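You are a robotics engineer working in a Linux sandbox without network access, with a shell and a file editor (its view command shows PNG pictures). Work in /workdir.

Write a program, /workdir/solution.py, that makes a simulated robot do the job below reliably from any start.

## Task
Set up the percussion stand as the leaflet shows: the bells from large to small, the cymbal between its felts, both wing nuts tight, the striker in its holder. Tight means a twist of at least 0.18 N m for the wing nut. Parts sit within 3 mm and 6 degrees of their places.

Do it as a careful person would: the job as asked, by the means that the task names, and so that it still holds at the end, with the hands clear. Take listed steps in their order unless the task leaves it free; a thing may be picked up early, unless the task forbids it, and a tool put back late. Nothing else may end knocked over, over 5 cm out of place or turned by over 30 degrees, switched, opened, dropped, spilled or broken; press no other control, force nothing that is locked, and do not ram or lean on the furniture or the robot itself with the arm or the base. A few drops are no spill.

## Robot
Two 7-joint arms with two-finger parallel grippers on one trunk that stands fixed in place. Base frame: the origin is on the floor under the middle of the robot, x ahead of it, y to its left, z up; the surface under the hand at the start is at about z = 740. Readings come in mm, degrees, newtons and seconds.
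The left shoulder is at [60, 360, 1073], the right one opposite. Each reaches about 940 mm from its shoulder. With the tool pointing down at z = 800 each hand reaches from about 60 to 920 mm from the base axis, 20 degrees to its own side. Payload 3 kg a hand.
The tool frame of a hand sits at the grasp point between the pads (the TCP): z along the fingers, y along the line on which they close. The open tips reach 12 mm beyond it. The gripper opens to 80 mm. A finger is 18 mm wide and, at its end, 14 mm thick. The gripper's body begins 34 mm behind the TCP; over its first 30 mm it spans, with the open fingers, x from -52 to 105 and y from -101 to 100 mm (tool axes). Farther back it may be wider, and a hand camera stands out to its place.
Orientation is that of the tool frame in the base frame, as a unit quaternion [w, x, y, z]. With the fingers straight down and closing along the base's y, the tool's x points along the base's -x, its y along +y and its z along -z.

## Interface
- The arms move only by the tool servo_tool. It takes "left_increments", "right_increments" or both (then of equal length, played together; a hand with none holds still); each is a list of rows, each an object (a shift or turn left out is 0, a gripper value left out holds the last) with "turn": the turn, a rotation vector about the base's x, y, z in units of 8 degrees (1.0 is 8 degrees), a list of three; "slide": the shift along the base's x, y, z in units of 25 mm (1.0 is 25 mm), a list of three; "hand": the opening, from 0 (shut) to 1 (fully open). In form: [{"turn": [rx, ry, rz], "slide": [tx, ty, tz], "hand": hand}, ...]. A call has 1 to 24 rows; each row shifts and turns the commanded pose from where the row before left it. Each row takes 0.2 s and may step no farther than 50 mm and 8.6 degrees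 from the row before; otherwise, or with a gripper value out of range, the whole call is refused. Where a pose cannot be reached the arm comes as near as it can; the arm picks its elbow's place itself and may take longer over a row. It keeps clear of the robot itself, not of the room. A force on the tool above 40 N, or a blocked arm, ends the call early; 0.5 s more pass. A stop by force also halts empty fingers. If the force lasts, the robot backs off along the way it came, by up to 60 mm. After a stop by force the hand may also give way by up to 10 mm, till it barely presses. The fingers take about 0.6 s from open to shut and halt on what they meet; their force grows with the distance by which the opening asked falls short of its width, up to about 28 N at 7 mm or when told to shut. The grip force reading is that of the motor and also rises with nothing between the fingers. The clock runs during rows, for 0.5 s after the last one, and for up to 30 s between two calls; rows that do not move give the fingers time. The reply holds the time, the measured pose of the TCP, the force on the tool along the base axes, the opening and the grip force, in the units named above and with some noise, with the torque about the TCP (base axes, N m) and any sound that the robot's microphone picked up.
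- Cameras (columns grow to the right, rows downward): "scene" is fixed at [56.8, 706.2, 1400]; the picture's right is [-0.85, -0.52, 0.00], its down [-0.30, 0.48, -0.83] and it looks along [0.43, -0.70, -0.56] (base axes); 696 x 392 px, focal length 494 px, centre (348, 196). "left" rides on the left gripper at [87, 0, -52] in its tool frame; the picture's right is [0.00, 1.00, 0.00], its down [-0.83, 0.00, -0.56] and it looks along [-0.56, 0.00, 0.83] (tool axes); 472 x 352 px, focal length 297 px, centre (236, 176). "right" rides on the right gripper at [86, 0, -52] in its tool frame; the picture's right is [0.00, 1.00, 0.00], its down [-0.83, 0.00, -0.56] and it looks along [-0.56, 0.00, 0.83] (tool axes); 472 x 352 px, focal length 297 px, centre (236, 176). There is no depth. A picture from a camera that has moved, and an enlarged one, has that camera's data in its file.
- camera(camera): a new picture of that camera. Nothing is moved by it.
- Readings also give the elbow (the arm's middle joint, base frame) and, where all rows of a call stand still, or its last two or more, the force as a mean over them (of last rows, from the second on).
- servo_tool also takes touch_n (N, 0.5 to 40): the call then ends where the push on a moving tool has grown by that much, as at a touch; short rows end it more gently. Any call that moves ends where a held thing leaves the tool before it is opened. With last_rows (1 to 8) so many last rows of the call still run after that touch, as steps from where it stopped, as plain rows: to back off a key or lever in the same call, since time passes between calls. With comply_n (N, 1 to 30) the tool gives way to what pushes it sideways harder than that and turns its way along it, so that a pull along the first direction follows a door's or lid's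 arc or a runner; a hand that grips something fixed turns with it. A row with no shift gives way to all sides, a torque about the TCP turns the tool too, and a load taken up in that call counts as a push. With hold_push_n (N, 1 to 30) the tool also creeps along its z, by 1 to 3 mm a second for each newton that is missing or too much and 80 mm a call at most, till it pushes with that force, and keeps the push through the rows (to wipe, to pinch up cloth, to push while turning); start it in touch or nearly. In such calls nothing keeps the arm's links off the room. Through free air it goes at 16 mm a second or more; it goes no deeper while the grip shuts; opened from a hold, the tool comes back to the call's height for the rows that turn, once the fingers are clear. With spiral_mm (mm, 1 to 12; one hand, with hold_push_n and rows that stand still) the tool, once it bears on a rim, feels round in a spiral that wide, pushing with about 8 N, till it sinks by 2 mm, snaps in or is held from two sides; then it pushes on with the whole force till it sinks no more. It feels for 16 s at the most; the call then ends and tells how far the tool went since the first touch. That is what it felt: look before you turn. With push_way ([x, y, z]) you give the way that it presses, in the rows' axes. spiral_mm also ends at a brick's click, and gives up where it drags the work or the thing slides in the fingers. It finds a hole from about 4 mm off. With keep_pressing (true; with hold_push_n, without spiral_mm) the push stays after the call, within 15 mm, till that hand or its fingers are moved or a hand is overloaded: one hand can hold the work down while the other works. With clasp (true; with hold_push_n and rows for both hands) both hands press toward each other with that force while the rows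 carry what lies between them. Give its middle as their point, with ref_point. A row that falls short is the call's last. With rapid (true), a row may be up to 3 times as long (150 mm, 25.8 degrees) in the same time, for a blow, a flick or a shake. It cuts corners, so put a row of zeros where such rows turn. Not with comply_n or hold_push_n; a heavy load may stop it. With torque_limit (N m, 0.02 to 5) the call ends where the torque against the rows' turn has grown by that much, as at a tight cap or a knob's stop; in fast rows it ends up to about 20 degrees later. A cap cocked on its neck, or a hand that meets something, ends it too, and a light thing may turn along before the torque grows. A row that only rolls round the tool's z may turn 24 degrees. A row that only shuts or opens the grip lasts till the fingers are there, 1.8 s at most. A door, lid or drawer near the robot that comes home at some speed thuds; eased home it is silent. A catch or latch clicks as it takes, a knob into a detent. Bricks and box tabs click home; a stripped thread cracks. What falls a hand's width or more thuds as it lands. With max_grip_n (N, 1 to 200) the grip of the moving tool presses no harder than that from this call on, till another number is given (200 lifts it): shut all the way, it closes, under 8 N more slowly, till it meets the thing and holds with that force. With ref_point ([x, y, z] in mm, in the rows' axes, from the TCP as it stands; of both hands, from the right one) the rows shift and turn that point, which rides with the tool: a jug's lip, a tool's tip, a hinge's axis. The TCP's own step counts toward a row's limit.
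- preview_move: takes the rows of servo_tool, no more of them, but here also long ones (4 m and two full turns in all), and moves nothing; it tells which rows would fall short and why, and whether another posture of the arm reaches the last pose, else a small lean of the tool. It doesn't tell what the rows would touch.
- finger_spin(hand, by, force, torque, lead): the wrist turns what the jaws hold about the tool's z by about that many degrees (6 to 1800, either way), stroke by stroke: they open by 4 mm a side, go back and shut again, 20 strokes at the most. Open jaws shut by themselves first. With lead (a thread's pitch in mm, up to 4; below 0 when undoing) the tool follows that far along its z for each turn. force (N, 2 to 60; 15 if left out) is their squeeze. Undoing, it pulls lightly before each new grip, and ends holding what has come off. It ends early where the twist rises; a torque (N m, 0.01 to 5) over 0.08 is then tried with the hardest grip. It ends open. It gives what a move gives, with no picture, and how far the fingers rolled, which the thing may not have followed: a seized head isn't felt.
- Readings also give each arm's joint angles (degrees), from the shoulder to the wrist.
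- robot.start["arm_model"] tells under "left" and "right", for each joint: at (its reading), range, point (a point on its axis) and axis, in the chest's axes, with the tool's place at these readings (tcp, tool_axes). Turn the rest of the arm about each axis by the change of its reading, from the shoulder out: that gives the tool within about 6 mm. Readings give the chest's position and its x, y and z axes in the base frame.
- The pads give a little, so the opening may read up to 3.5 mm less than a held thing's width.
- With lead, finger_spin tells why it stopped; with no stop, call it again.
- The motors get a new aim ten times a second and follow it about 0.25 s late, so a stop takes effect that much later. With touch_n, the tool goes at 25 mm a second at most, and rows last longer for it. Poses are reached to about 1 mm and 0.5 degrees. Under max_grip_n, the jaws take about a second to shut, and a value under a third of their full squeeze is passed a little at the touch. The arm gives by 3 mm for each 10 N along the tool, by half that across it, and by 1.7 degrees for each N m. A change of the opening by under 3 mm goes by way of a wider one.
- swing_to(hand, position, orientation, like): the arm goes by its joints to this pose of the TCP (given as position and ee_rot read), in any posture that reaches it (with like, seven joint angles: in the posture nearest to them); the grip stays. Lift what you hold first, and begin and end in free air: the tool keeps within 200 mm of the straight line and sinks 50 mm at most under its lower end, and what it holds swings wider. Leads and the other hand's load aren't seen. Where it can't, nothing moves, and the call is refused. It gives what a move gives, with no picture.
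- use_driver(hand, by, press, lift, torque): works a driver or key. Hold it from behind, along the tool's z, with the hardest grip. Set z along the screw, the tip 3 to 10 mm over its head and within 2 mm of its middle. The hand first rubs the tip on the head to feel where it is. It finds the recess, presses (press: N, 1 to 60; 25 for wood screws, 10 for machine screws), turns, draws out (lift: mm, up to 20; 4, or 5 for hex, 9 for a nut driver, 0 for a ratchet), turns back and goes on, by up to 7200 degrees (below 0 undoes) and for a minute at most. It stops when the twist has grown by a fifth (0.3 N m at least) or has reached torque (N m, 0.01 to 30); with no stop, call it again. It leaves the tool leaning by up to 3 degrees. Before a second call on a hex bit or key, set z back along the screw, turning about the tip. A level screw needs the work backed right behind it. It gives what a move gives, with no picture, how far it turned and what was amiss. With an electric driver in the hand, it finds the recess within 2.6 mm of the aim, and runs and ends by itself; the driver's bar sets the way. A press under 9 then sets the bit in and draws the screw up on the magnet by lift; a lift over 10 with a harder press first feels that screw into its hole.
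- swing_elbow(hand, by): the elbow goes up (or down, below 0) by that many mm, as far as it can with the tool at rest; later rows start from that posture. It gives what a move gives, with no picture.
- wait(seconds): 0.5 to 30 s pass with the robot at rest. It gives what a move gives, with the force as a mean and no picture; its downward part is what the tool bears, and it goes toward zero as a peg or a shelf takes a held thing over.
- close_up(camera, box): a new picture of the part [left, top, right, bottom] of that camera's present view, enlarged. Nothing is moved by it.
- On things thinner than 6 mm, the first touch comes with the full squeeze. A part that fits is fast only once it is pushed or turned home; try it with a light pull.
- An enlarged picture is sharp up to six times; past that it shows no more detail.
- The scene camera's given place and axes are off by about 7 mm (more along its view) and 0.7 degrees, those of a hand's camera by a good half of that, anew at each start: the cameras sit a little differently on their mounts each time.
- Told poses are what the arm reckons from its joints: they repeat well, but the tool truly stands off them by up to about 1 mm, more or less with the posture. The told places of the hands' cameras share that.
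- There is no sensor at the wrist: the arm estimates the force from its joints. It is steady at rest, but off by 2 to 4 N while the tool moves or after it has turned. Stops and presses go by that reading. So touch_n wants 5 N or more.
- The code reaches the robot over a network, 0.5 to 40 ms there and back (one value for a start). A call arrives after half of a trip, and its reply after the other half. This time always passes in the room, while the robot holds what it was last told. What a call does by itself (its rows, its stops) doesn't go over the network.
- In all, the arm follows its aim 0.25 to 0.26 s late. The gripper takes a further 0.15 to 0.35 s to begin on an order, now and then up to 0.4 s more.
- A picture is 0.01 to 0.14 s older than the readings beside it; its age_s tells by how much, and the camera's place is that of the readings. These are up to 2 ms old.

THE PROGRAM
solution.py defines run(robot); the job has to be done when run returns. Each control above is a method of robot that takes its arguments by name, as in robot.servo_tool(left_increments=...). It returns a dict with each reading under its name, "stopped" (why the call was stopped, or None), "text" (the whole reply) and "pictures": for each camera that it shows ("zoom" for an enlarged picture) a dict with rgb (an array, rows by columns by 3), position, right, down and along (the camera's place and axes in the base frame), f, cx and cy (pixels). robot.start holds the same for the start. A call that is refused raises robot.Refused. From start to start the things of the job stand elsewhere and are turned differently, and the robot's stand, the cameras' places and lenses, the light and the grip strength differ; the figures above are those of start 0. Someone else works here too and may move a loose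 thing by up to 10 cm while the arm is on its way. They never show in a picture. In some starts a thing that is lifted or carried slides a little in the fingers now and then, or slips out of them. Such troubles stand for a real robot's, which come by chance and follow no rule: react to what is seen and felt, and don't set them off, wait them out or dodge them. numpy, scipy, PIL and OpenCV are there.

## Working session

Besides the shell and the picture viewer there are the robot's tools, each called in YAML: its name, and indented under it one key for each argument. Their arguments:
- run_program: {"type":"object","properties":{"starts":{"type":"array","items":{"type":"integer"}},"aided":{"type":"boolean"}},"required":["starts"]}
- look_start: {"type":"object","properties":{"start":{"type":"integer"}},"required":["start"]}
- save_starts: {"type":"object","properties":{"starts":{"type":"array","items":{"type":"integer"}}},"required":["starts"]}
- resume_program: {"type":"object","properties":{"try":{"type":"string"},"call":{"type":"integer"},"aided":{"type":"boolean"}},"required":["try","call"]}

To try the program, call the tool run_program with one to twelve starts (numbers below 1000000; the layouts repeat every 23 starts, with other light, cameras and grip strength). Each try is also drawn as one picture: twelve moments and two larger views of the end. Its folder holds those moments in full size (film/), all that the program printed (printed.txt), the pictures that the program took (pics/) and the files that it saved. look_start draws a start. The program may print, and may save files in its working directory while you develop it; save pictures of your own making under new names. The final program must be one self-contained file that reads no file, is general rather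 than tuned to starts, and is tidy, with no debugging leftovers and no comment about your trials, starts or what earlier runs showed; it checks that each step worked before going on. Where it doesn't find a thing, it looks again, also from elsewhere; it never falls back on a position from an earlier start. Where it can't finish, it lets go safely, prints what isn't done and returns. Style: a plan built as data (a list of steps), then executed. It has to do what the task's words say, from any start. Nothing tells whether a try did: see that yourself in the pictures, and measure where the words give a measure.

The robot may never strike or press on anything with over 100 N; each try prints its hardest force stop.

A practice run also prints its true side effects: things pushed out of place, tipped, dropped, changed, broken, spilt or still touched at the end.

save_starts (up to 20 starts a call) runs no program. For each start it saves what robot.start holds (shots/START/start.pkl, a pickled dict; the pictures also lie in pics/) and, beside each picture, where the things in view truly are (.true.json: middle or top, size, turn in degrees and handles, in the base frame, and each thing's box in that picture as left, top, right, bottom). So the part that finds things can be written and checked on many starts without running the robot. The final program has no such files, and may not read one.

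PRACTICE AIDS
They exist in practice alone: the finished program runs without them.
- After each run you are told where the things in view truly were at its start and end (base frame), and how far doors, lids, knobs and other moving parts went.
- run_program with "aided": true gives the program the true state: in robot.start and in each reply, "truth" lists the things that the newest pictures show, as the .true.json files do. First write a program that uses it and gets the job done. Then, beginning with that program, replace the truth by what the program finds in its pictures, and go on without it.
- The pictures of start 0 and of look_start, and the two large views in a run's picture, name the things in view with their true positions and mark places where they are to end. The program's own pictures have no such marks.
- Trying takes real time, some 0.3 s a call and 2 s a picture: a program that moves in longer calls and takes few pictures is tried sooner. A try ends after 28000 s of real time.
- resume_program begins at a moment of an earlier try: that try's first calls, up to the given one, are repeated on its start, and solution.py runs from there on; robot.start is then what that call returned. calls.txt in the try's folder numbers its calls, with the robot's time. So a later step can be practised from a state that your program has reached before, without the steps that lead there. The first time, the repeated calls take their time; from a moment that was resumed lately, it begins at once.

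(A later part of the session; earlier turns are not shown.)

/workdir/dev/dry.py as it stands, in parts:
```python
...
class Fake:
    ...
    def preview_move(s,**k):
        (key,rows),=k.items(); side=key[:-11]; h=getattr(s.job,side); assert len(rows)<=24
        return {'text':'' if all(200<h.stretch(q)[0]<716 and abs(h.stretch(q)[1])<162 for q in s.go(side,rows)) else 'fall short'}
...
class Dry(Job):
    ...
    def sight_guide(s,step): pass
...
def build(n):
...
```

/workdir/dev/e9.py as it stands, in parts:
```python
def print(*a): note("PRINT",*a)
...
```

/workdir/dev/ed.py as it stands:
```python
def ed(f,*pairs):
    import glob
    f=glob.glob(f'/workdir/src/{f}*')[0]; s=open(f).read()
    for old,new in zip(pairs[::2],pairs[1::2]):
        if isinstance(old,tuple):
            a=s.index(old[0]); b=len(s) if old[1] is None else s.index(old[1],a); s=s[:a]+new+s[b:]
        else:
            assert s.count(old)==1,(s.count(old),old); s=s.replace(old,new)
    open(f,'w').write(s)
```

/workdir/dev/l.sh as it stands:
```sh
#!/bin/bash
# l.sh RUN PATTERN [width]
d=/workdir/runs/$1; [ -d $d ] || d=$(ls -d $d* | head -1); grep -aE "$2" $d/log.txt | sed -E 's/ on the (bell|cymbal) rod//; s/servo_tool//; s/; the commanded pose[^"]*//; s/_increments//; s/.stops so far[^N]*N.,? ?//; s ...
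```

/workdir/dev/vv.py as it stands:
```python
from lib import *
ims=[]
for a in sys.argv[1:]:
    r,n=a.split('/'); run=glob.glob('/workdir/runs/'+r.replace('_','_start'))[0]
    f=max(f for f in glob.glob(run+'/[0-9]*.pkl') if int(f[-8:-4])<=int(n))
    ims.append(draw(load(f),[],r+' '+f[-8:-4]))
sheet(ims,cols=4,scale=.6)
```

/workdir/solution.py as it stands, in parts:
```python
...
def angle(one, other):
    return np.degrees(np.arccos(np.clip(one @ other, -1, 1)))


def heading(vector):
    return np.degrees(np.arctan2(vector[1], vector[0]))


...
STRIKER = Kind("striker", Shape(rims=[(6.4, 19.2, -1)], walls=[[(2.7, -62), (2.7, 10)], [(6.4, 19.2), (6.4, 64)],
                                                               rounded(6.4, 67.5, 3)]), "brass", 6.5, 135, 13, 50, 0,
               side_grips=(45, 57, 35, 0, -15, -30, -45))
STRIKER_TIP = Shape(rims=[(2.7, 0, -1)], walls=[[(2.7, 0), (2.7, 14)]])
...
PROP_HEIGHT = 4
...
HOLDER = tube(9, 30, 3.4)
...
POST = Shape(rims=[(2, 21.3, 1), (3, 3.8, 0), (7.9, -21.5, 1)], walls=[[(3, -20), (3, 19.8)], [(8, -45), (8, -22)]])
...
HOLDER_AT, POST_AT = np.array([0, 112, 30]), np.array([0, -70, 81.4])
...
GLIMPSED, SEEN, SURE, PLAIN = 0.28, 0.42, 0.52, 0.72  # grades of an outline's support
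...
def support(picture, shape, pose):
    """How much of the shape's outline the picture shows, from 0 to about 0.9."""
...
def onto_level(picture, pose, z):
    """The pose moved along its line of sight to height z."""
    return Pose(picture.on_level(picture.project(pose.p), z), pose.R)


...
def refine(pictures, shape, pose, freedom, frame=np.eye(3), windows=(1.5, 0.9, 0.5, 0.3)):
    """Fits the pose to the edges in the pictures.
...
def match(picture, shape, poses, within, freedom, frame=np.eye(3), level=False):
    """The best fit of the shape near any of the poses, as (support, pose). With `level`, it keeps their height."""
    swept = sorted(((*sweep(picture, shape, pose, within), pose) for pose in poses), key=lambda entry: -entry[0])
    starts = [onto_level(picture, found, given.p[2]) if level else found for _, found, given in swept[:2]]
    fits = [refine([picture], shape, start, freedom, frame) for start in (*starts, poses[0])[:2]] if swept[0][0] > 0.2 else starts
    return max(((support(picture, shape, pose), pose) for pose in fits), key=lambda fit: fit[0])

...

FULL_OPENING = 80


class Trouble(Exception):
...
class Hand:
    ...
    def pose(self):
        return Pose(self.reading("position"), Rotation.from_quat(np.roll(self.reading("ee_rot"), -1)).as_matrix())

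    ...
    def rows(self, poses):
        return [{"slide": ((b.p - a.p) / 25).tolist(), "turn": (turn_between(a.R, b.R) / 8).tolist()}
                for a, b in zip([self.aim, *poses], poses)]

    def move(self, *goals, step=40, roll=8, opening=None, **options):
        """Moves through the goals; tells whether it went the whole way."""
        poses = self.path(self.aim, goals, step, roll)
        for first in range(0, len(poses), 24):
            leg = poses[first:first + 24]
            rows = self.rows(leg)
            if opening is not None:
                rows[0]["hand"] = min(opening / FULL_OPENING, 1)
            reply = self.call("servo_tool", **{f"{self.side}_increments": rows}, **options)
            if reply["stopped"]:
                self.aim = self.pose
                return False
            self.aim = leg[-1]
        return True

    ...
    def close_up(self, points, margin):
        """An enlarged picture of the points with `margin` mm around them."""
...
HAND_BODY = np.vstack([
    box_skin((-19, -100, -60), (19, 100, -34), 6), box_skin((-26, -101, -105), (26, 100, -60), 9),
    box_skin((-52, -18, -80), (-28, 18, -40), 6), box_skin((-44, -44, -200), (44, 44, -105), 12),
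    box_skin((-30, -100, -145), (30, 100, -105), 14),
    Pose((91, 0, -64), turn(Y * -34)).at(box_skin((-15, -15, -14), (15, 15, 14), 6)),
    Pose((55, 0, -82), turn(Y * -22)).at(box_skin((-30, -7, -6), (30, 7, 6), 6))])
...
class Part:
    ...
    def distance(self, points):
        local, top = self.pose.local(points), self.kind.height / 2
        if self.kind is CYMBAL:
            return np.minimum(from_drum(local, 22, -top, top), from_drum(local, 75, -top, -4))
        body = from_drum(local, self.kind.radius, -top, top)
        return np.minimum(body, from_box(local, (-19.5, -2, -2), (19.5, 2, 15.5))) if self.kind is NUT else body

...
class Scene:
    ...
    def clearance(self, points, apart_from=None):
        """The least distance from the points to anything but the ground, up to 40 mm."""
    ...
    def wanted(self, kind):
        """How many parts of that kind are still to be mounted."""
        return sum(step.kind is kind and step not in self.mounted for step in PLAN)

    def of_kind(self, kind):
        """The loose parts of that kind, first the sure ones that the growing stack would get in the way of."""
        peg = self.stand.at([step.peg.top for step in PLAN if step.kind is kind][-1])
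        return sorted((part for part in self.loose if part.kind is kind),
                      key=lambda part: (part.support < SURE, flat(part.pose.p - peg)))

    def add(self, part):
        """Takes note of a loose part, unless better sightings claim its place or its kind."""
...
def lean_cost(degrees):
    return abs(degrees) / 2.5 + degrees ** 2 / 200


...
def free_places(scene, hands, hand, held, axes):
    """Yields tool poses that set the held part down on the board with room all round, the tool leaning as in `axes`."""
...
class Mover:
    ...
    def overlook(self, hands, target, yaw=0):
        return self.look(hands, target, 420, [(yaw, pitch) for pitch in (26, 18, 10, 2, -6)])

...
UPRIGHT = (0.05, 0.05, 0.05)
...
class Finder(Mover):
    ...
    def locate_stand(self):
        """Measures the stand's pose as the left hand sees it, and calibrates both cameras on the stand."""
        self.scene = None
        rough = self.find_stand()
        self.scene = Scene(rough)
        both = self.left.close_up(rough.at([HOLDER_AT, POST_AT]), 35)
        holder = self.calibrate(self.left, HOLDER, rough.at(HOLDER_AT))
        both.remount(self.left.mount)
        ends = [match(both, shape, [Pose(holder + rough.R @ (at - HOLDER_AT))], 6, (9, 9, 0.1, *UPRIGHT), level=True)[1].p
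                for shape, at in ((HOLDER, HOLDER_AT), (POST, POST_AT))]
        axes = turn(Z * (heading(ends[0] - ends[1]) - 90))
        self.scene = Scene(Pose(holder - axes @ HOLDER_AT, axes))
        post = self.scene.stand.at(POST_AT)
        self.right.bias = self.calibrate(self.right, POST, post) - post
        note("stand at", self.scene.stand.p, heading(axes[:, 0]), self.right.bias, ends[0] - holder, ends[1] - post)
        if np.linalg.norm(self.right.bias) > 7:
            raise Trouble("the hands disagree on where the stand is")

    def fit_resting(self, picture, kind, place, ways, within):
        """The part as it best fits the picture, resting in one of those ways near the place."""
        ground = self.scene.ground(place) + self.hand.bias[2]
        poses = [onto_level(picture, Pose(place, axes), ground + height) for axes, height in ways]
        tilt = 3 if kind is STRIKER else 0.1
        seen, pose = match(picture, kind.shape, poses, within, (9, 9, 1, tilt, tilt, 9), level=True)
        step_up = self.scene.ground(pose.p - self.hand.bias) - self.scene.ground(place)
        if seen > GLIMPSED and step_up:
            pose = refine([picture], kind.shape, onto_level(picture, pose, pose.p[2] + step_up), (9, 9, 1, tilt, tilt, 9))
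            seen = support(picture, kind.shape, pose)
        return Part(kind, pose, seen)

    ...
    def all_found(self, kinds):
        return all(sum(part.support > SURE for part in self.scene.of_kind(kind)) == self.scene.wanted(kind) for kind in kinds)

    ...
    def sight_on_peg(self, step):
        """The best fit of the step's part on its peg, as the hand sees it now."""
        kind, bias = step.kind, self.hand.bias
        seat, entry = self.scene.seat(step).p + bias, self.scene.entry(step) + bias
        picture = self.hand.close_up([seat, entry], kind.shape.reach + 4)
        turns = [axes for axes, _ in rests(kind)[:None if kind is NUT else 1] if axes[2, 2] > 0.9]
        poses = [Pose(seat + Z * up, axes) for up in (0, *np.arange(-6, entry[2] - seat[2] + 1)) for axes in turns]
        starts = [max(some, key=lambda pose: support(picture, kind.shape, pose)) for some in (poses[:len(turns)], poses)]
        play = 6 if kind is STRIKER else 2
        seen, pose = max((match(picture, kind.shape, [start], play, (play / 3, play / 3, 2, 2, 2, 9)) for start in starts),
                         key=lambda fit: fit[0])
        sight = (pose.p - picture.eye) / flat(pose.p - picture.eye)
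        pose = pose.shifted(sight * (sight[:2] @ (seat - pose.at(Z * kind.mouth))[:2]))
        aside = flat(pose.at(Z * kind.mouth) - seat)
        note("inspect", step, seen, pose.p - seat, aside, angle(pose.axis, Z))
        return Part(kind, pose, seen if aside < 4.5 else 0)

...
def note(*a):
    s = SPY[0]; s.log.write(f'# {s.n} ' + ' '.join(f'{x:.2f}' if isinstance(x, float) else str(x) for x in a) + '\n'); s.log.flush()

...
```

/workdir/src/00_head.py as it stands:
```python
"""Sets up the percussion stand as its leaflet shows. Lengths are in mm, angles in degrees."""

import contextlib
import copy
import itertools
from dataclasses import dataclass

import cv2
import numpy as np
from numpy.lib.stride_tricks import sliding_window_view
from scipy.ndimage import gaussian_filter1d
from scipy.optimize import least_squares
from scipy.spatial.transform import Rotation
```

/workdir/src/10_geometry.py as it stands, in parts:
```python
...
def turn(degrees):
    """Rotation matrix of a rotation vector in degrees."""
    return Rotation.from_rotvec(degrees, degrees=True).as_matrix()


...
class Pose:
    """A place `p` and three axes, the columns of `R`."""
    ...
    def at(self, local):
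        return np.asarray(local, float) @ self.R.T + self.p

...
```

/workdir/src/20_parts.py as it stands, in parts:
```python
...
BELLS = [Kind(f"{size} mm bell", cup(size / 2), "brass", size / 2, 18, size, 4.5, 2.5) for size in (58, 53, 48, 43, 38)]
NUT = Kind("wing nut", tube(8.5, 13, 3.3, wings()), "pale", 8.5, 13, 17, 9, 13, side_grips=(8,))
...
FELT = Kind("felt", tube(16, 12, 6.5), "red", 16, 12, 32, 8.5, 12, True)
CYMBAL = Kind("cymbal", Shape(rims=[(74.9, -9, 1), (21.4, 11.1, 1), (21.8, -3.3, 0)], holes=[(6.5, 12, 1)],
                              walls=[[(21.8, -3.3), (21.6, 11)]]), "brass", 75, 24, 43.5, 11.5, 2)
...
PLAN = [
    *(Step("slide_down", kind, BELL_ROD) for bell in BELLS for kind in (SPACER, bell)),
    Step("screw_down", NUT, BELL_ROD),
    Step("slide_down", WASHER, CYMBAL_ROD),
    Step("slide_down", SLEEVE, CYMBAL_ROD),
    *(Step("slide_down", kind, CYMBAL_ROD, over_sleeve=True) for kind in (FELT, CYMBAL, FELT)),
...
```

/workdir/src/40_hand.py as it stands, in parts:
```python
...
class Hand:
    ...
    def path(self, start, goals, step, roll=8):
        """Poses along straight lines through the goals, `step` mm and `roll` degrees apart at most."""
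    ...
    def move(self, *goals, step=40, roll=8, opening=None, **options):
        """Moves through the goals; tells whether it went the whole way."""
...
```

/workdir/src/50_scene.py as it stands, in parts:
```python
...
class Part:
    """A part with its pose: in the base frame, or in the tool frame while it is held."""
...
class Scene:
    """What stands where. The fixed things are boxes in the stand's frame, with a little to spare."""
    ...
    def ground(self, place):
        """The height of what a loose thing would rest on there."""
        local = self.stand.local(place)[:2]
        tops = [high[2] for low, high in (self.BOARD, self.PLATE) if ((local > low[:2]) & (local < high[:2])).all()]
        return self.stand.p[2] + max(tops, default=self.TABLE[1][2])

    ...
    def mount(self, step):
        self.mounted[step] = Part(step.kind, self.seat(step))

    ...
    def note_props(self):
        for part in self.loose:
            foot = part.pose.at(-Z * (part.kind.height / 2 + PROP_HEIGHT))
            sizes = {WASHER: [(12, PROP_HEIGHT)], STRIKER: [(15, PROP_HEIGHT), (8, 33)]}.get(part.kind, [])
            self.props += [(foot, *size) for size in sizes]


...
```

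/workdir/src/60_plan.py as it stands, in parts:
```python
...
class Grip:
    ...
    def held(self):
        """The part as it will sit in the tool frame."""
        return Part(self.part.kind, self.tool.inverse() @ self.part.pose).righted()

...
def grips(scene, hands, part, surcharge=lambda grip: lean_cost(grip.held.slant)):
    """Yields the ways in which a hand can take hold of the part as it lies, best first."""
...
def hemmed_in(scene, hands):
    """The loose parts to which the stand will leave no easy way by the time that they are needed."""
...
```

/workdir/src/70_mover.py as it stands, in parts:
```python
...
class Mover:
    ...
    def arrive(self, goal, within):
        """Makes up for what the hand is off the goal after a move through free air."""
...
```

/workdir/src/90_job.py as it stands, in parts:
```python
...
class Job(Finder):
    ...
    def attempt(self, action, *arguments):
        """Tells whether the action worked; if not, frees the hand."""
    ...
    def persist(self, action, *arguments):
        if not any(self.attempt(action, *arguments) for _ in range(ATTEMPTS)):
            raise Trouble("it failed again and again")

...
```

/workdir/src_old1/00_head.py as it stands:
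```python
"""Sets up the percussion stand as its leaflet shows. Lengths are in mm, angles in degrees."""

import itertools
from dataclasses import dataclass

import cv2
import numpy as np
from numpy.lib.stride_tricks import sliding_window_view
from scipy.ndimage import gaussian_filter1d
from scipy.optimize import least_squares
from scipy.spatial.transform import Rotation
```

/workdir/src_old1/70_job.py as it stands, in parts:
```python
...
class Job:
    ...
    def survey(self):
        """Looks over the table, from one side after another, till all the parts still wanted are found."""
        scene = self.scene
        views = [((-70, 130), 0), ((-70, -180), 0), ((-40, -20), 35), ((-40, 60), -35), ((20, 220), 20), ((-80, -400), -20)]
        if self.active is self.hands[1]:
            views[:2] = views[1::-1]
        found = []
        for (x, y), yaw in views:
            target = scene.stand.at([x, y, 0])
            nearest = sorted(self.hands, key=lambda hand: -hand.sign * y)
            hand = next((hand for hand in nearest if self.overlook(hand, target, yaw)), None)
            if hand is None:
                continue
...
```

```bash
cd /workdir; for s in 6 8 12 13; do echo "=== $s"; grep -aE '^# [0-9]+ (DROP|SETBACK|GAVEUP|CRASH|set down)' runs/026_start$s/log.txt | grep -v "SETBACK dropped" | sed -E 's/^# //; s/ -?0\.[0-9]+ \[.*//; s/ \[.*//; s/SETBACK (the )?/!/; s/ mm bell//g' | cut -c1-70 | head -44 | tr '\n' ';'; echo; done; grep -ah "'force\|above 40\|stopped in row" runs/026_start6/log.txt | grep -av "changed by as much\|torque" | cut -c1-300 | head -3
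```

```text
=== 6
140 set down wing nut;155 !fingers missed the spacer;207 DROP 58;294 DROP 53;358 !53 does not go on;360 set down 53;445 DROP 48;526 DROP 43;610 DROP 38;662 DROP wing nut;789 DROP seat washer;846 DROP sleeve;906 DROP felt;964 DROP cymbal;1023 DROP felt;1077 DROP wing nut;1229 DROP striker;1423 !holder is not where it was;1425 set down striker;1452 !holder is not where it was;1454 set down striker;1480 !holder is not where it was;1482 set down striker;1508 !holder is not where it was;1510 set down striker;1536 !holder is not where it was;1538 set down striker;1543 GAVEUP striker on the holder the striker does not come to its pla;
=== 8
186 DROP 58;211 set down 58;234 set down 58;256 set down 58;278 set down 58;300 set down 58;303 !no grip brings the 58 to its place;323 set down 58;345 set down 58;368 set down 58;390 set down 58;408 set down 58;411 !no grip brings the 58 to its place;428 set down 58;450 set down 58;468 set down 58;486 set down 58;512 set down 58;515 !no grip brings the 58 to its place;536 set down 58;558 set down 58;576 set down 58;598 set down 58;620 set down 58;623 !no grip brings the 58 to its place;644 set down 58;662 set down 58;685 set down 58;707 set down 58;729 set down 58;732 !no grip brings the 58 to its place;749 set down 58;767 set down 58;785 set down 58;803 set down 58;825 set down 58;828 !no grip brings the 58 to its place;830 GAVEUP 58 on the bell rod it failed again and again;857 !no hand gets at the spacer;1082 DROP 53;1171 DROP 48;1258 DROP 43;1304 !no hand gets at the 43;1520 !no hand gets at the 43;
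=== 12
143 !wing nut is no longer where it was;193 DROP 58;264 !58 is no longer where it was;354 DROP 53;438 DROP 48;460 !a move ended early (stopped in row 5 (left hand): the held thing ;544 DROP 43;627 !a move ended early (stopped in row 4 (right hand): the held thing;655 DROP 38;709 DROP wing nut;850 DROP seat washer;912 DROP sleeve;965 DROP felt;1021 DROP cymbal;1077 DROP felt;1117 !no hand gets at the wing nut;1168 !no hand gets at the wing nut;1180 !no hand gets at the wing nut;1191 !no hand gets at the wing nut;1202 !no hand gets at the wing nut;1214 !no hand gets at the wing nut;1216 GAVEUP wing nut on the cymbal rod it failed again and again;1231 DROP striker;1261 !holder is not where it was;1263 set down striker;
=== 13
181 DROP 58;268 DROP 53;359 DROP 48;444 DROP 43;523 DROP 38;578 DROP wing nut;723 DROP seat washer;776 DROP sleeve;835 DROP felt;893 DROP cymbal;954 DROP felt;1009 DROP wing nut;1020 !no hand gets at the wing nut;1032 !no hand gets at the wing nut;1043 !no hand gets at the wing nut;1054 !no hand gets at the wing nut;1065 !no hand gets at the wing nut;1076 !no hand gets at the wing nut;1078 GAVEUP wing nut on the cymbal rod it failed again and again;1092 DROP striker;
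899 servo_tool {'right_increments': 10, 'touch_n': 8} t=1170.8 p=[401.9, -59.0, 760.1] o=47.9 g=0.1 F=[-0.2, 1.0, -0.1] T=[-0.01, -0.05, 0.06] J=[46, 24, -3, 143, 8, 12, -5] ['stops so far: 1, the hardest at 40 N', 'stopped in row 10 (right hand): the force on the tool passed its limit at 40 N (the 
```

```bash
cd /workdir; dev/l.sh 026_start12 '^# (11[0-2][0-9]) (survey|recheck|spot.*nut|STEP)' 150;  dev/l.sh 026_start12 '^# [0-9]+ survey' 900 | head -1 | grep -o "(wing[^)]*)"; dev/l.sh 026_start13 '^# (10[01][0-9]|1020) (survey|recheck|DROP)' 150; for s in 6 8 12 13; do dev/l.sh 026_start$s '^# [0-9]+ survey ..wing' 120 | head -2; done; cd dev; python vv.py 026_12/1116 026_13/1019 026_6/1423 026_8/204 026_8/1303 026_6/1290
```

```text
# 1100 recheck felt 0.84 [ 481.02 -165.87  756.65] [ 0.06 -0.08 -0.21] [-0.  0.  1.]
# 1117 STEP wing nut
(wing nut,0.62,[472.0,87.0,755.0],0)
(wing nut,0.6,[484.0,-40.0,755.0],0)
# 1002 recheck wing nut 0.54 [533.15 229.83 754.72] [-0.32 -0.25 -0.2 ] [0. 0. 1.]
# 1009 DROP wing nut 0.42 [594.2 167.4 935.2]
# 1020 survey [(wing nut,0.66,[570.0,192.0,755.0],0)]
```

View /workdir/pics/m.png

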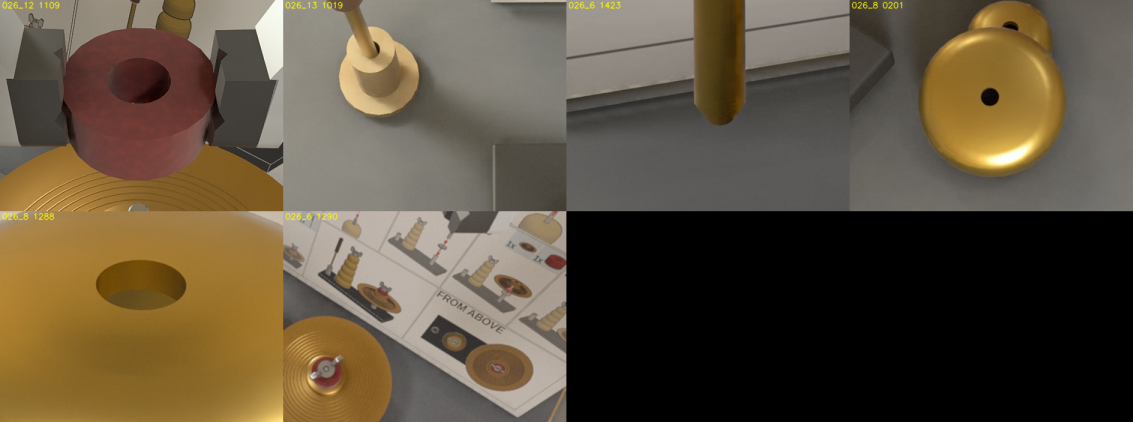

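```bash
cd /workdir; dev/l.sh 026_start8 '^# (19[0-9]|2[0-3][0-9]) (survey|recheck|held|take)' 130; dev/l.sh 026_start8 '^# (12[5-9][0-9]|13[0-4][0-9]) (survey|recheck|held|take|inspect|push|STEP|SETB)' 130 | head -14; dev/l.sh 026_start8 '^# (8[3-9][0-9]) (survey|recheck|STEP|SETB)' 200 | head -5;  grep -aE '^# [0-9]+ (DROP|SETBACK|GAVEUP|CRASH|set down)' runs/026_start8/log.txt | grep -v "SETBACK dropped" | sed -E 's/^# //; s/ -?0\.[0-9]+ \[.*//; s/ \[.*//; s/SETBACK (the )?/!/; s/ mm bell//g' | cut -c1-50 | tail -n +45 | tr '\n' ';'; cat dev/dry.py | head -70
```

```text
# 197 survey [(58 mm bell,0.75,[690.0,167.0,757.0],180)]
# 201 recheck 58 mm bell 0.75 [691.22 166.48 757.1 ] [ 1.06 -0.11 -0.03] [-0.  0. -1.]
# 205 recheck 58 mm bell 0.74 [689.83 165.28 757.22] [-1.38 -1.2   0.12] [-0.  0. -1.]
# 205 take 58 mm bell left [689.83 165.28 767.1 ] -145.00 35.00 66
# 210 held 58 mm bell 0.73 [-1.74  2.04  8.1 ] [2.19 2.04 0.75] [-32.96   0.45] 57.40
# 221 recheck 58 mm bell 0.66 [553.85 -82.43 756.44] [ 0.3  -1.73 -1.24] [-0.  0. -1.]
# 224 recheck 58 mm bell 0.64 [557.04 -82.27 756.27] [ 3.19  0.15 -0.17] [-0.  0. -1.]
# 228 recheck 58 mm bell 0.65 [557.23 -82.2  756.35] [0.19 0.08 0.08] [-0. -0. -1.]
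# 228 take 58 mm bell right [557.23 -82.2  764.27] -0.00 35.00 74
# 233 held 58 mm bell 0.69 [-5.13  0.04  5.5 ] [-1.05  0.04 -0.62] [-32.91   0.16] 57.10
# 1250 recheck 43 mm bell 0.83 [567.26 212.3  756.92] [-0.07 -0.25 -0.25] [ 0. -0.  1.]
# 1250 take 43 mm bell left [567.26 212.3  761.67] 50.00 0.00 59
# 1255 held 43 mm bell 0.69 [ 1.01 -0.46  4.83] [ 0.54 -0.46  0.05] [ 0.67 -0.34] 42.00
# 1258 SETBACK dropped
# 1269 survey [(43 mm bell,0.85,[584.0,198.0,757.0],0)]
# 1274 recheck 43 mm bell 0.85 [583.62 197.65 757.15] [-0.25 -0.13  0.01] [-0. -0.  1.]
# 1277 recheck 43 mm bell 0.83 [583.49 197.74 756.79] [-0.13  0.09 -0.36] [-0. -0.  1.]
# 1277 take 43 mm bell left [583.49 197.74 761.65] -45.00 0.00 59
# 1282 held 43 mm bell 0.68 [-0.15 -0.22  4.12] [ 0.09 -0.22 -0.39] [ 0.4  -0.37] 41.80
# 1288 held 43 mm bell 0.63 [ 0.12 -0.41  4.4 ] [ 0.26 -0.19  0.27] [ 0.47 -0.12] 41.80
# 1296 push [740.74  44.03 863.91] 9.72 [0.  1.8 1.9]
# 1297 push [740.74  44.03 863.91] 9.72 [-0.1 -0.1  0. ]
# 1299 push [739.74  45.13 854.61] 0.42 [ 0.2 -0.6  0.1]
# 1304 inspect 43 mm bell 0.50 [ 0.03 -0.11 -3.06] 0.14 0.36
# 830 STEP spacer
# 837 recheck spacer 0.84 [637.35 -29.63 758.04] [-0.25 -0.91 -0.09] [-0.  0.  1.]
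# 840 recheck spacer 0.84 [637.46 -29.51 757.96] [ 0.12  0.13 -0.08] [-0.  0.  1.]
# 857 SETBACK no hand gets at the spacer
1807 DROP 38;1831 set down 38;1848 set down 38;1866 set down 38;1883 set down 38;1901 set down 38;1904 !no grip brings the 38 to its place;1921 set down 38;1938 set down 38;1956 set down 38;1974 set down 38;1991 set down 38;1994 !no grip brings the 38 to its place;2010 set down 38;2028 set down 38;2046 set down 38;2063 set down 38;2081 set down 38;2084 !no grip brings the 38 to its place;2101 set down 38;2118 set down 38;2135 set down 38;2153 set down 38;2171 set down 38;2174 !no grip brings the 38 to its place;2190 set down 38;2207 set down 38;2224 set down 38;2241 set down 38;2259 set down 38;2262 !no grip brings the 38 to its place;2279 set down 38;2296 set down 38;2314 set down 38;2332 set down 38;2350 set down 38;2353 !no grip brings the 38 to its place;2355 GAVEUP 38 on the bell rod it failed again and;2371 DROP wing nut;2506 DROP seat washer;2563 DROP sleeve;2616 DROP felt;2677 DROP cymbal;2735 DROP felt;2789 DROP wing nut;2962 DROP striker;3176 set down striker;3200 !hand met something beside the striker;3227 !hand met something beside the striker;3259 !hand met something beside the striker;"""Dry run of the flow with ideal kinematics and no vision."""
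from lib import *
import lib
VERB=len(sys.argv)>2; EV=[]
def nt(*a):
    if a[0] in('SETBACK','set down'): EV.append(f'{a[0]} {a[1]}'+(f' p{a[3]:.0f} z{a[4][2]:.1f}' if len(a)>2 else ''))
    if a[0]=='take': EV.append(a[2][0].upper()+(f'{a[5]:.0f}' if a[5]>4 else '')+('t' if a[1]=='wing nut' and a[6]>40 else ''))
    if VERB and a[0] in('take','set down','STEP'): print(*a)
lib.note=nt
class Fake:
    class Refused(Exception): pass
    def __init__(s,n):
        s.start=pickle.load(open(f'../shots/{n}/start.pkl','rb')); s.r={k:v for k,v in s.start.items() if k!='pictures'}; s.n=0; s.t=0; s.k=0; s.minc=99
    def camera(s,camera): return s.start
    def wait(s,seconds): s.t+=seconds; return dict(s.r,stopped=None)
    def swing_to(s,**k): return dict(s.r,stopped=None)
    def go(s,side,rows):
        p=np.array(s.r[side+'_position']); R=Rotation.from_quat(np.roll(s.r[side+'_ee_rot'],-1)).as_matrix()
        for r in rows: p=p+25*np.array(r['slide']); R=turn(8*np.array(r['turn']))@R; yield Pose(p,R)
    def preview_move(s,**k):
        (key,rows),=k.items(); side=key[:-11]; h=getattr(s.job,side); assert len(rows)<=24
        return {'text':'' if all(200<h.stretch(q)[0]<716 and abs(h.stretch(q)[1])<162 for q in s.go(side,rows)) else 'fall short'}
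    def servo_tool(s,**k):
        key=[a for a in k if 'incr' in a][0]; side=key[:-11]; rows=k[key]; s.n+=1; s.t+=.2*len(rows)+.5; h=getattr(s.job,side); st=None
        for r in rows:
            assert np.linalg.norm(r['slide'])<=2 and np.linalg.norm(r['turn'])<=8.6/8
            if 'hand' in r: s.r[side+'_opening']=r['hand']*80 or s.width
        for q in s.go(side,rows):
            sp,ro=h.stretch(q)
            if sp>716 or sp<200 or abs(ro)>162: EV.append('SHORT'); VERB and print('SHORT',side,q.p,sp,ro)
        s.r[side+'_position']=q.p; s.r[side+'_ee_rot']=np.roll(Rotation.from_matrix(q.R).as_quat(),1); s.r[side+'_wrist_torque']=[0,0,0]
        if 'torque_limit' in k:
            s.k+=1; s.width=16
            if s.k%3==0: st='torque'; s.r[side+'_wrist_torque']=[0,0,.8]
        return dict(s.r,stopped=st)
class Dry(Job):
    def locate_stand(s):
        s.scene=Scene(Pose(s.o+[540,40,748]))
        EV.append('find'+''.join(str(int(s.overlook([s.left],np.array([x,y,778])))) for x,y in SEARCH_VIEWS[:1]))
        for hand,at in((s.left,HOLDER_AT),(s.right,POST_AT)):
            place=s.scene.stand.at(at); n=0; s.use(hand)
            for yaw,pitch,(right,down) in CALIBRATION_VIEWS:
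                tool=s.viewpoint(hand,place,140,tool_axes((yaw+10)*hand.sign+heading(place-hand.shoulder),pitch),(right*hand.sign,down))
                if tool: n+=1; s.travel(tool)
            EV.append(f'cal{n}')
    def survey(s,kinds):
        EV.append('sv'+''.join(str(int(s.overlook(sorted(s.hands,key=lambda h:-h.sign*y),s.scene.stand.at([x,y,0]),yaw))) for x,y,yaw in SURVEY_VIEWS))
        s.scene.loose=s.parts
    def recheck(s,part,within): return 0*X
    def sight_guide(s,step): pass
    def measure_held(s): pass
    def close_on(s,grip): s.robot.width=grip.held.width-1; Job.close_on(s,grip)
    def find_on_peg(s,step): s.look_closely(s.scene.seat(step).p,s.hand.yaw(s.hand.aim)); return Part(step.kind,s.scene.seat(step))
def build(n):
    T={}
    for f in glob.glob(f'../shots/{n}/pics/*.true.json'):
        for t in json.load(open(f))['things']:
            if 'centre' in t: T[t['name'],tuple(t['centre'])]=t
    rb=Fake(n); job=rb.job=Dry(rb); job.parts=[]; rng=np.random.default_rng(n); EV.clear(); t0=time.time()
    for t in T.values():
        k={'bell spacer':SPACER,'seat washer':WASHER,'cymbal sleeve':SLEEVE,'cymbal felt':FELT,'china cymbal':CYMBAL,'bell striker':STRIKER}.get(t['name'])
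        if t['name']=='cup bell': k=min(BELLS,key=lambda b:abs(b.grip_width-max(t['size'])))
        if k: job.parts.append(Part(k,Pose(t['centre'],turn(Z*(t['yaw']+90))@turn(Y*90) if t.get('tilt',0)>45 else np.eye(3))))
        if k is STRIKER: job.o=np.array(t['centre'])*[1,1,0]-[614,217,0]
    for y0,y1 in((80,150),(-80,20)):
        while True:
            p=job.o+[rng.uniform(425,465),rng.uniform(y0,y1),754.5]
            if min(q.distance(p) for q in job.parts)>32: break
        job.parts.append(Part(NUT,Pose(p,turn(Z*rng.uniform(0,180)))))
    return rb,job
```

```bash
cd /workdir; cat > /tmp/e.py <<'EOF'
import sys; sys.path.insert(0,'/workdir/dev')
from ed import ed
ed('90', ('''        self.persist(self.survey, {step.kind for step in PLAN})''','''    def carry_out'''), '''        for _ in range(3):
            self.persist(self.survey, {step.kind for step in PLAN})
            self.scene.note_props()
            if all([self.attempt(self.move_aside, part) for part in hemmed_in(self.scene, self.hands)]):
                break

''',
'''        if kind is not CYMBAL:
            self.sight_guide(step)''','''        if kind is not CYMBAL and abs(self.held.slant) < 25:
            self.sight_guide(step)''',
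'''        if not any(hand.move(grip.tool, step=5''','''        self.arrive(hand.aim, 1.2)
        if not any(hand.move(grip.tool, step=5''')
ed('50','''    if kind in BELLS:
        ways.append((turn(Y * 180), kind.height / 2))
''','')
EOF
python /tmp/e.py; cat > dev/g4.py <<'EOF'
from dry import *
rng=np.random.default_rng(1)
kind=[NUT,FELT][int(sys.argv[1])]
rb,job=build(12); job.scene=sc=Scene(Pose(job.o+[540,40,748])); sc.loose=job.parts; sc.note_props()
for s in PLAN[:-2 if kind is NUT else -3]: sc.mount(s)
for x in (-35,-60,-75,-90,-105):
    row=[]
    for y in range(-170,131,25):
        p=sc.stand.at([x,y,0]); p[2]=sc.ground(p)+kind.height/2
        part=Part(kind,Pose(p,turn(Z*rng.uniform(0,180)))); sc.loose=[part]
        g=next(grips(sc,job.hands,part),None)
        row.append('   .' if g is None else f'{g.held.slant:4.0f}')
    print(kind.name[:4],f'{x:4}',''.join(row))
EOF
cd dev; python g4.py 0 > /tmp/a & python g4.py 1 > /tmp/b; wait; cat /tmp/a /tmp/b; python - <<'EOF'
from ed import ed
ed('60','(0, -22, 22, 90)','(0, -22, 22, -42, 42, 75, 90, 105)','-28, 20, 35)]','-28, 20, 35, 45, 55)]')
EOF
python g4.py 0 > /tmp/a & python g4.py 1 > /tmp/b; wait; cat /tmp/a /tmp/b
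```

```text
wing  -35   20  35   .   .   .   .   .   .   .   .   .   .   0
wing  -60   20  20   .   .   .   .   .   .   .   .   .   .   0
wing  -75   20  20 -28 -28  35  35   . -20   . -13 -10   0   0
wing  -90   -6 -16 -20 -28 -28 -28 -20 -20   0 -20   0   0   0
wing -105    0 -10 -16 -16 -20 -20 -16 -10   0   0   0   0   0
felt  -35   20  35   .   .   .   .   .   .   .   .   . -28   0
felt  -60   20  20  35   .   .   .   .   .   .   .   .  -6   0
felt  -75  -13  20  20 -28  35 -28  20 -20 -13 -13 -10   0   0
felt  -90    0 -16  20  20  20  20 -20 -16   0   0   0   0   0
felt -105    0  -6 -16 -20 -20 -20 -16  -6   0   0   0   0   0
Still running in the background as job /tmp/bash_jobs.1000/d5fa270b740f (pid 6548).
```

```bash
tail -10 /tmp/bash_jobs.1000/d5fa270b740f/stdout; cat /tmp/bash_jobs.1000/d5fa270b740f/stderr
```

```text
wing  -35   20  35  55   .   .   .   .   .   .   .   . -13   0
wing  -60   20  20   .   .   .   .   .   .   .   .   .   .   0
wing  -75   20  20 -28 -28  35 -28 -28 -20 -13 -13 -10   0   0
wing  -90   -6  20 -20 -28 -28 -28 -20 -16   0   0   0   0   0
wing -105    0 -10 -16 -16 -20 -20 -16 -10   0   0   0   0   0
felt  -35   20  35  45   .   .   .   .   .   .   .  55 -28   0
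felt  -60   20  20  35   .   .   .   .   .   .   .  45  -6   0
felt  -75  -13  20  20 -28  35 -28  20 -20 -13 -13 -10   0   0
felt  -90    0 -16  20  20  20  20 -20 -16   0   0   0   0   0
felt -105    0  -6 -16 -20 -20 -20 -16  -6   0   0   0   0   0
```

```bash
cd /workdir; cat > /tmp/e.py <<'EOF'
import sys; sys.path.insert(0,'/workdir/dev')
from ed import ed
ed('60','-28, 20, 35, 45, 55)]','-28, 20, 35)]',
'''    yaws = heading(pose.R[:, 0]) + np.add.outer((0, 180), (0, -22, 22, -42, 42, 75, 90, 105)).ravel() if kind is NUT else range(-180, 180, 5)
''','''    yaws = range(-180, 180, 5)
    if kind is NUT:
        yaws = heading(pose.R[:, 0]) + np.add.outer((0, 180), (0, -22, 22, -42, 42, 75, 90, 105)).ravel()
''',
'''        key = hand.side, round(held.slant), *held.pose.p.round()
''','''        if part.kind is NUT and 0.45 < abs(held.pose.R[1, 0]) < 0.99:  # its wings would stand askew between the fingers
            return None
        key = hand.side, round(held.slant), *held.pose.p.round()
''')
EOF
python /tmp/e.py; cat dev/mk.sh; cat > dev/final.sh <<'EOF'
#!/bin/bash
cd /workdir; dev/mk.sh; sed -i '/^ *note(/d' solution.py
python - <<'PY'
import ast,re
s=open('/workdir/solution.py').read()
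s=re.sub(r'\n+(# -{20,} )',r'\n\n\n\1',s).rstrip()+'\n'; open('/workdir/solution.py','w').write(s)
t=ast.parse(s); words=re.findall(r'\w+',s)
from collections import Counter
c=Counter(words)
for n in ast.walk(t):
    if isinstance(n,(ast.FunctionDef,ast.ClassDef)) and c[n.name]<2: print('unused def',n.name)
    if isinstance(n,ast.FunctionDef):
        st={x.id for x in ast.walk(n) if isinstance(x,ast.Name) and isinstance(x.ctx,ast.Store)}|{a.arg for a in n.args.args}; ld={x.id for x in ast.walk(n) if isinstance(x,ast.Name) and isinstance(x.ctx,ast.Load)}
        if st-ld-{'_','self'}: print('unused var',n.name,st-ld-{'_','self'})
    if isinstance(n,ast.Name) and c[n.id]<2 and isinstance(n.ctx,ast.Store): print('unused',n.id)
    if isinstance(n,ast.alias) and c[n.asname or n.name]<2: print('unused import',n.name)
L=s.split('\n'); print(len(L),'lines; over 120:',sum(len(l)>120 for l in L),'over 130:',[(i+1,len(l)) for i,l in enumerate(L) if len(l)>130], 'note' in c)
PY
EOF
chmod +x dev/final.sh; dev/final.sh; awk 'length>120{print NR": "$0}' solution.py
```

```text
#!/bin/bash
cd /workdir; cat src/[0-9]*.py "$@" > solution.py
unused def __matmul__
unused def __str__
1656 lines; over 120: 20 over 130: [(830, 135), (1449, 131)] True
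167:             creases.append((np.array([wing * x0, 1.8 * side, z0]), np.array([wing * x1, 1.8 * side, z1]), side * Y, rim))
346:     """Slides the outline up to `within` mm (or so many sideways and so many up and down); gives the best score and its pose."""
464:     fits = [refine([picture], shape, start, freedom, frame) for start in (*starts, poses[0])[:2]] if swept[0][0] > 0.2 else starts
552:         reply = self.robot.preview_move(**{f"{self.side}_increments": self.rows(poses[::-1][::len(poses) // 24 + 1][::-1])})
830:         return [(np.eye(3), kind.height / 2 + PROP_HEIGHT)] + [(turn(Z * yaw) @ turn(Y * 90), kind.radius) for yaw in range(0, 360, 3)]
867:     return lean_cost(angle(tool.axis, -Z)) + abs(yaw) / 15 + max(0, span - 670, 290 - span) / 6 + max(0, abs(roll) - 130)
910:         clearance = min(scene.clearance(points + Z * lift, apart_from=part), part.distance(grip.tool.at(HAND_BODY)).min())
1173:                 stand = max((Pose(holder.p - axes @ HOLDER_AT, axes) for axes in turn(np.outer(np.arange(0, 360, 0.5), Z))),
1194:             fits = [(picture, *match(picture, shape, [Pose(place)], within, (20, 20, 20, *UPRIGHT))) for picture in pictures]
1213:         ends = [match(both, shape, [Pose(holder + rough.R @ (at - HOLDER_AT))], 6, (9, 9, 0.1, *UPRIGHT), level=True)[1].p
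1230:             pose = refine([picture], kind.shape, onto_level(picture, pose, pose.p[2] + step_up), (9, 9, 1, tilt, tilt, 9))
1246:         return all(sum(part.support > SURE for part in self.scene.of_kind(kind)) == self.scene.wanted(kind) for kind in kinds)
1255:             if self.all_found(kinds) or not self.overlook(sorted(self.hands, key=lambda hand: -hand.sign * y), target, yaw):
1310:         starts = [max(some, key=lambda pose: support(picture, kind.shape, pose)) for some in (poses[:len(turns)], poses)]
1312:         seen, pose = max((match(picture, kind.shape, [start], play, (play / 3, play / 3, 2, 2, 2, 9)) for start in starts),
1321:         needed, sightings = 2 if step.kind is STRIKER else 1, []  # from one side, the striker might stand before its holder
1336: STOP_TORQUES = 0.7, 0.7, 0.8, 0.9, 1.0, 1.1  # N m, stall after stall; the reading wanders by half of that while the arm turns
1409:         freedom = (1, 3, 1, 1, 0.2, 1) if side_on else (6, 3, 6, 1, 8, 4 if kind is NUT or abs(self.held.slant) > 15 else 0.1)
1425:         seen, end = match(hand.close_up(tip, 16), STRIKER_TIP, [Pose(tip, pose.R)], (4, 12), (3, 3, 0.1, *UPRIGHT), level=True)
1449:             tool = next(filter(self.can_travel, itertools.islice(free_places(self.scene, self.hands, hand, held, axes), 30)), None)
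```

```bash
cd /workdir; cp -r src /tmp/src_before_tidy; cat > /tmp/e.py <<'EOF'
import sys; sys.path.insert(0,'/workdir/dev')
from ed import ed
ed('20','''            creases.append((np.array([wing * x0, 1.8 * side, z0]), np.array([wing * x1, 1.8 * side, z1]), side * Y, rim))
''','''            ends = np.array([[wing * x0, 1.8 * side, z0], [wing * x1, 1.8 * side, z1]])
            creases.append((*ends, side * Y, rim))
''')
ed('30','''    """Slides the outline up to `within` mm (or so many sideways and so many up and down); gives the best score and its pose."""
''','''    """Slides the outline over the picture; gives the best score and its pose.

    `within` is how far it may go: one length, or one sideways and one up and down.
    """
''',
'''    fits = [refine([picture], shape, start, freedom, frame) for start in (*starts, poses[0])[:2]] if swept[0][0] > 0.2 else starts
''','''    if swept[0][0] > 0.2:
        fits = [refine([picture], shape, start, freedom, frame) for start in (*fits, poses[0])[:2]]
''','''    starts = [onto_level(picture, found''','''    fits = [onto_level(picture, found''')
ed('40','''        reply = self.robot.preview_move(**{f"{self.side}_increments": self.rows(poses[::-1][::len(poses) // 24 + 1][::-1])})
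''','''        thinned = poses[::-1][::len(poses) // MOST_ROWS + 1][::-1]
        reply = self.robot.preview_move(**{f"{self.side}_increments": self.rows(thinned)})
''','FULL_OPENING = 80\n','FULL_OPENING = 80\nMOST_ROWS = 24\n','range(0, len(poses), 24)','range(0, len(poses), MOST_ROWS)','first + 24]','first + MOST_ROWS]')
ed('50','''        return [(np.eye(3), kind.height / 2 + PROP_HEIGHT)] + [(turn(Z * yaw) @ turn(Y * 90), kind.radius) for yaw in range(0, 360, 3)]
''','''        lying = [turn(Z * yaw) @ turn(Y * 90) for yaw in range(0, 360, 3)]
        return [(np.eye(3), kind.height / 2 + PROP_HEIGHT)] + [(axes, kind.radius) for axes in lying]
''')
ed('60','''    return lean_cost(angle(tool.axis, -Z)) + abs(yaw) / 15 + max(0, span - 670, 290 - span) / 6 + max(0, abs(roll) - 130)
''','''    strain = max(0, span - 670, 290 - span) / 6 + max(0, abs(roll) - 130)
    return lean_cost(angle(tool.axis, -Z)) + abs(yaw) / 15 + strain
''','''        clearance = min(scene.clearance(points + Z * lift, apart_from=part), part.distance(grip.tool.at(HAND_BODY)).min())
''','''        clearance = min(scene.clearance(points + Z * lift, apart_from=part),
                        part.distance(grip.tool.at(HAND_BODY)).min())
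''')
ed('80','''                stand = max((Pose(holder.p - axes @ HOLDER_AT, axes) for axes in turn(np.outer(np.arange(0, 360, 0.5), Z))),
''','''                turns = turn(np.outer(np.arange(0, 360, 0.5), Z))
                stand = max((Pose(holder.p - axes @ HOLDER_AT, axes) for axes in turns),
''','''            fits = [(picture, *match(picture, shape, [Pose(place)], within, (20, 20, 20, *UPRIGHT))) for picture in pictures]
''','''            fits = [(picture, *match(picture, shape, [Pose(place)], within, (20, 20, 20, *UPRIGHT)))
                    for picture in pictures]
''',('''        ends = [match(both''','''        axes = turn(Z * (heading(ends'''),'''        marks = (HOLDER, holder), (POST, holder + rough.R @ (POST_AT - HOLDER_AT))
        ends = [match(both, shape, [Pose(at)], 6, (9, 9, 0.1, *UPRIGHT), level=True)[1].p for shape, at in marks]
''','''        seen, pose = match(picture, kind.shape, poses, within, (9, 9, 1, tilt, tilt, 9), level=True)
''','''        freedom = 9, 9, 1, tilt, tilt, 9
        seen, pose = match(picture, kind.shape, poses, within, freedom, level=True)
''','''pose.p[2] + step_up), (9, 9, 1, tilt, tilt, 9))''','''pose.p[2] + step_up), freedom)''',
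'''        return all(sum(part.support > SURE for part in self.scene.of_kind(kind)) == self.scene.wanted(kind) for kind in kinds)
''','''        scene = self.scene
        return all(sum(part.support > SURE for part in scene.of_kind(kind)) == scene.wanted(kind) for kind in kinds)
''','''            if self.all_found(kinds) or not self.overlook(sorted(self.hands, key=lambda hand: -hand.sign * y), target, yaw):
''','''            nearer_first = sorted(self.hands, key=lambda hand: -hand.sign * y)
            if self.all_found(kinds) or not self.overlook(nearer_first, target, yaw):
''',('''        starts = [max(some''','''        sight = (pose.p - picture.eye)'''),'''        starts = [max(some, key=lambda pose: support(picture, kind.shape, pose))
                  for some in (poses[:len(turns)], poses)]
        play = 6 if kind is STRIKER else 2
        fits = [match(picture, kind.shape, [start], play, (play / 3, play / 3, 2, 2, 2, 9)) for start in starts]
        seen, pose = max(fits, key=lambda fit: fit[0])
''','''        needed, sightings = 2 if step.kind is STRIKER else 1, []  # from one side, the striker might stand before its holder
''','''        needed = 2 if step.kind is STRIKER else 1  # from one side, the striker might stand before its holder
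        sightings = []
''')
ed('90','''STOP_TORQUES = 0.7, 0.7, 0.8, 0.9, 1.0, 1.1  # N m, stall after stall; the reading wanders by half of that while the arm turns
TORQUE_DOUBT = 0.24  # N m; the most by which it is off at rest
''','''STOP_TORQUES = 0.7, 0.7, 0.8, 0.9, 1.0, 1.1  # N m, stall after stall; above the reading's error while the arm turns
TORQUE_DOUBT = 0.24  # N m; allowance for the reading's error at rest
''','''        freedom = (1, 3, 1, 1, 0.2, 1) if side_on else (6, 3, 6, 1, 8, 4 if kind is NUT or abs(self.held.slant) > 15 else 0.1)
''','''        spin = 4 if kind is NUT or abs(self.held.slant) > 15 else 0.1
        freedom = (1, 3, 1, 1, 0.2, 1) if side_on else (6, 3, 6, 1, 8, spin)
''','''        seen, end = match(hand.close_up(tip, 16), STRIKER_TIP,''','''        picture = hand.close_up(tip, 16)
        seen, end = match(picture, STRIKER_TIP,''',
'''            tool = next(filter(self.can_travel, itertools.islice(free_places(self.scene, self.hands, hand, held, axes), 30)), None)
''','''            places = itertools.islice(free_places(self.scene, self.hands, hand, held, axes), 30)
            tool = next(filter(self.can_travel, places), None)
''')
open('/workdir/src/00_head.py','w').write(open('/tmp/src_before_tidy/00_head.py').read().replace('''"""Sets up the percussion stand as its leaflet shows. Lengths are in mm, angles in degrees."""''','''"""Sets up the percussion stand as its leaflet shows.

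The hands' cameras find the stand and are calibrated on it; the loose parts are then found by their outlines.
Each step of PLAN fetches one part, measures how it sits in the fingers, brings it onto its peg and looks whether
it is home. After a setback the part is looked for anew. Lengths are in mm, angles in degrees.
"""'''))
EOF
python /tmp/e.py; dev/final.sh; awk 'length>120{print NR": "$0}' solution.py; cd dev; timeout 280 python dry.py "[14]" | tail -2 | cut -c1-300; cd ..; md5sum solution.py; cp solution.py final_v1.py
```

```text
unused def __matmul__
unused def __str__
1681 lines; over 120: 0 over 130: [] True
14 18 54s 549 find1 cal11 cal9 sv1111111 | L L6 L R L
c726d189cfdc12bd6d62ef3311fd7494  solution.py
```

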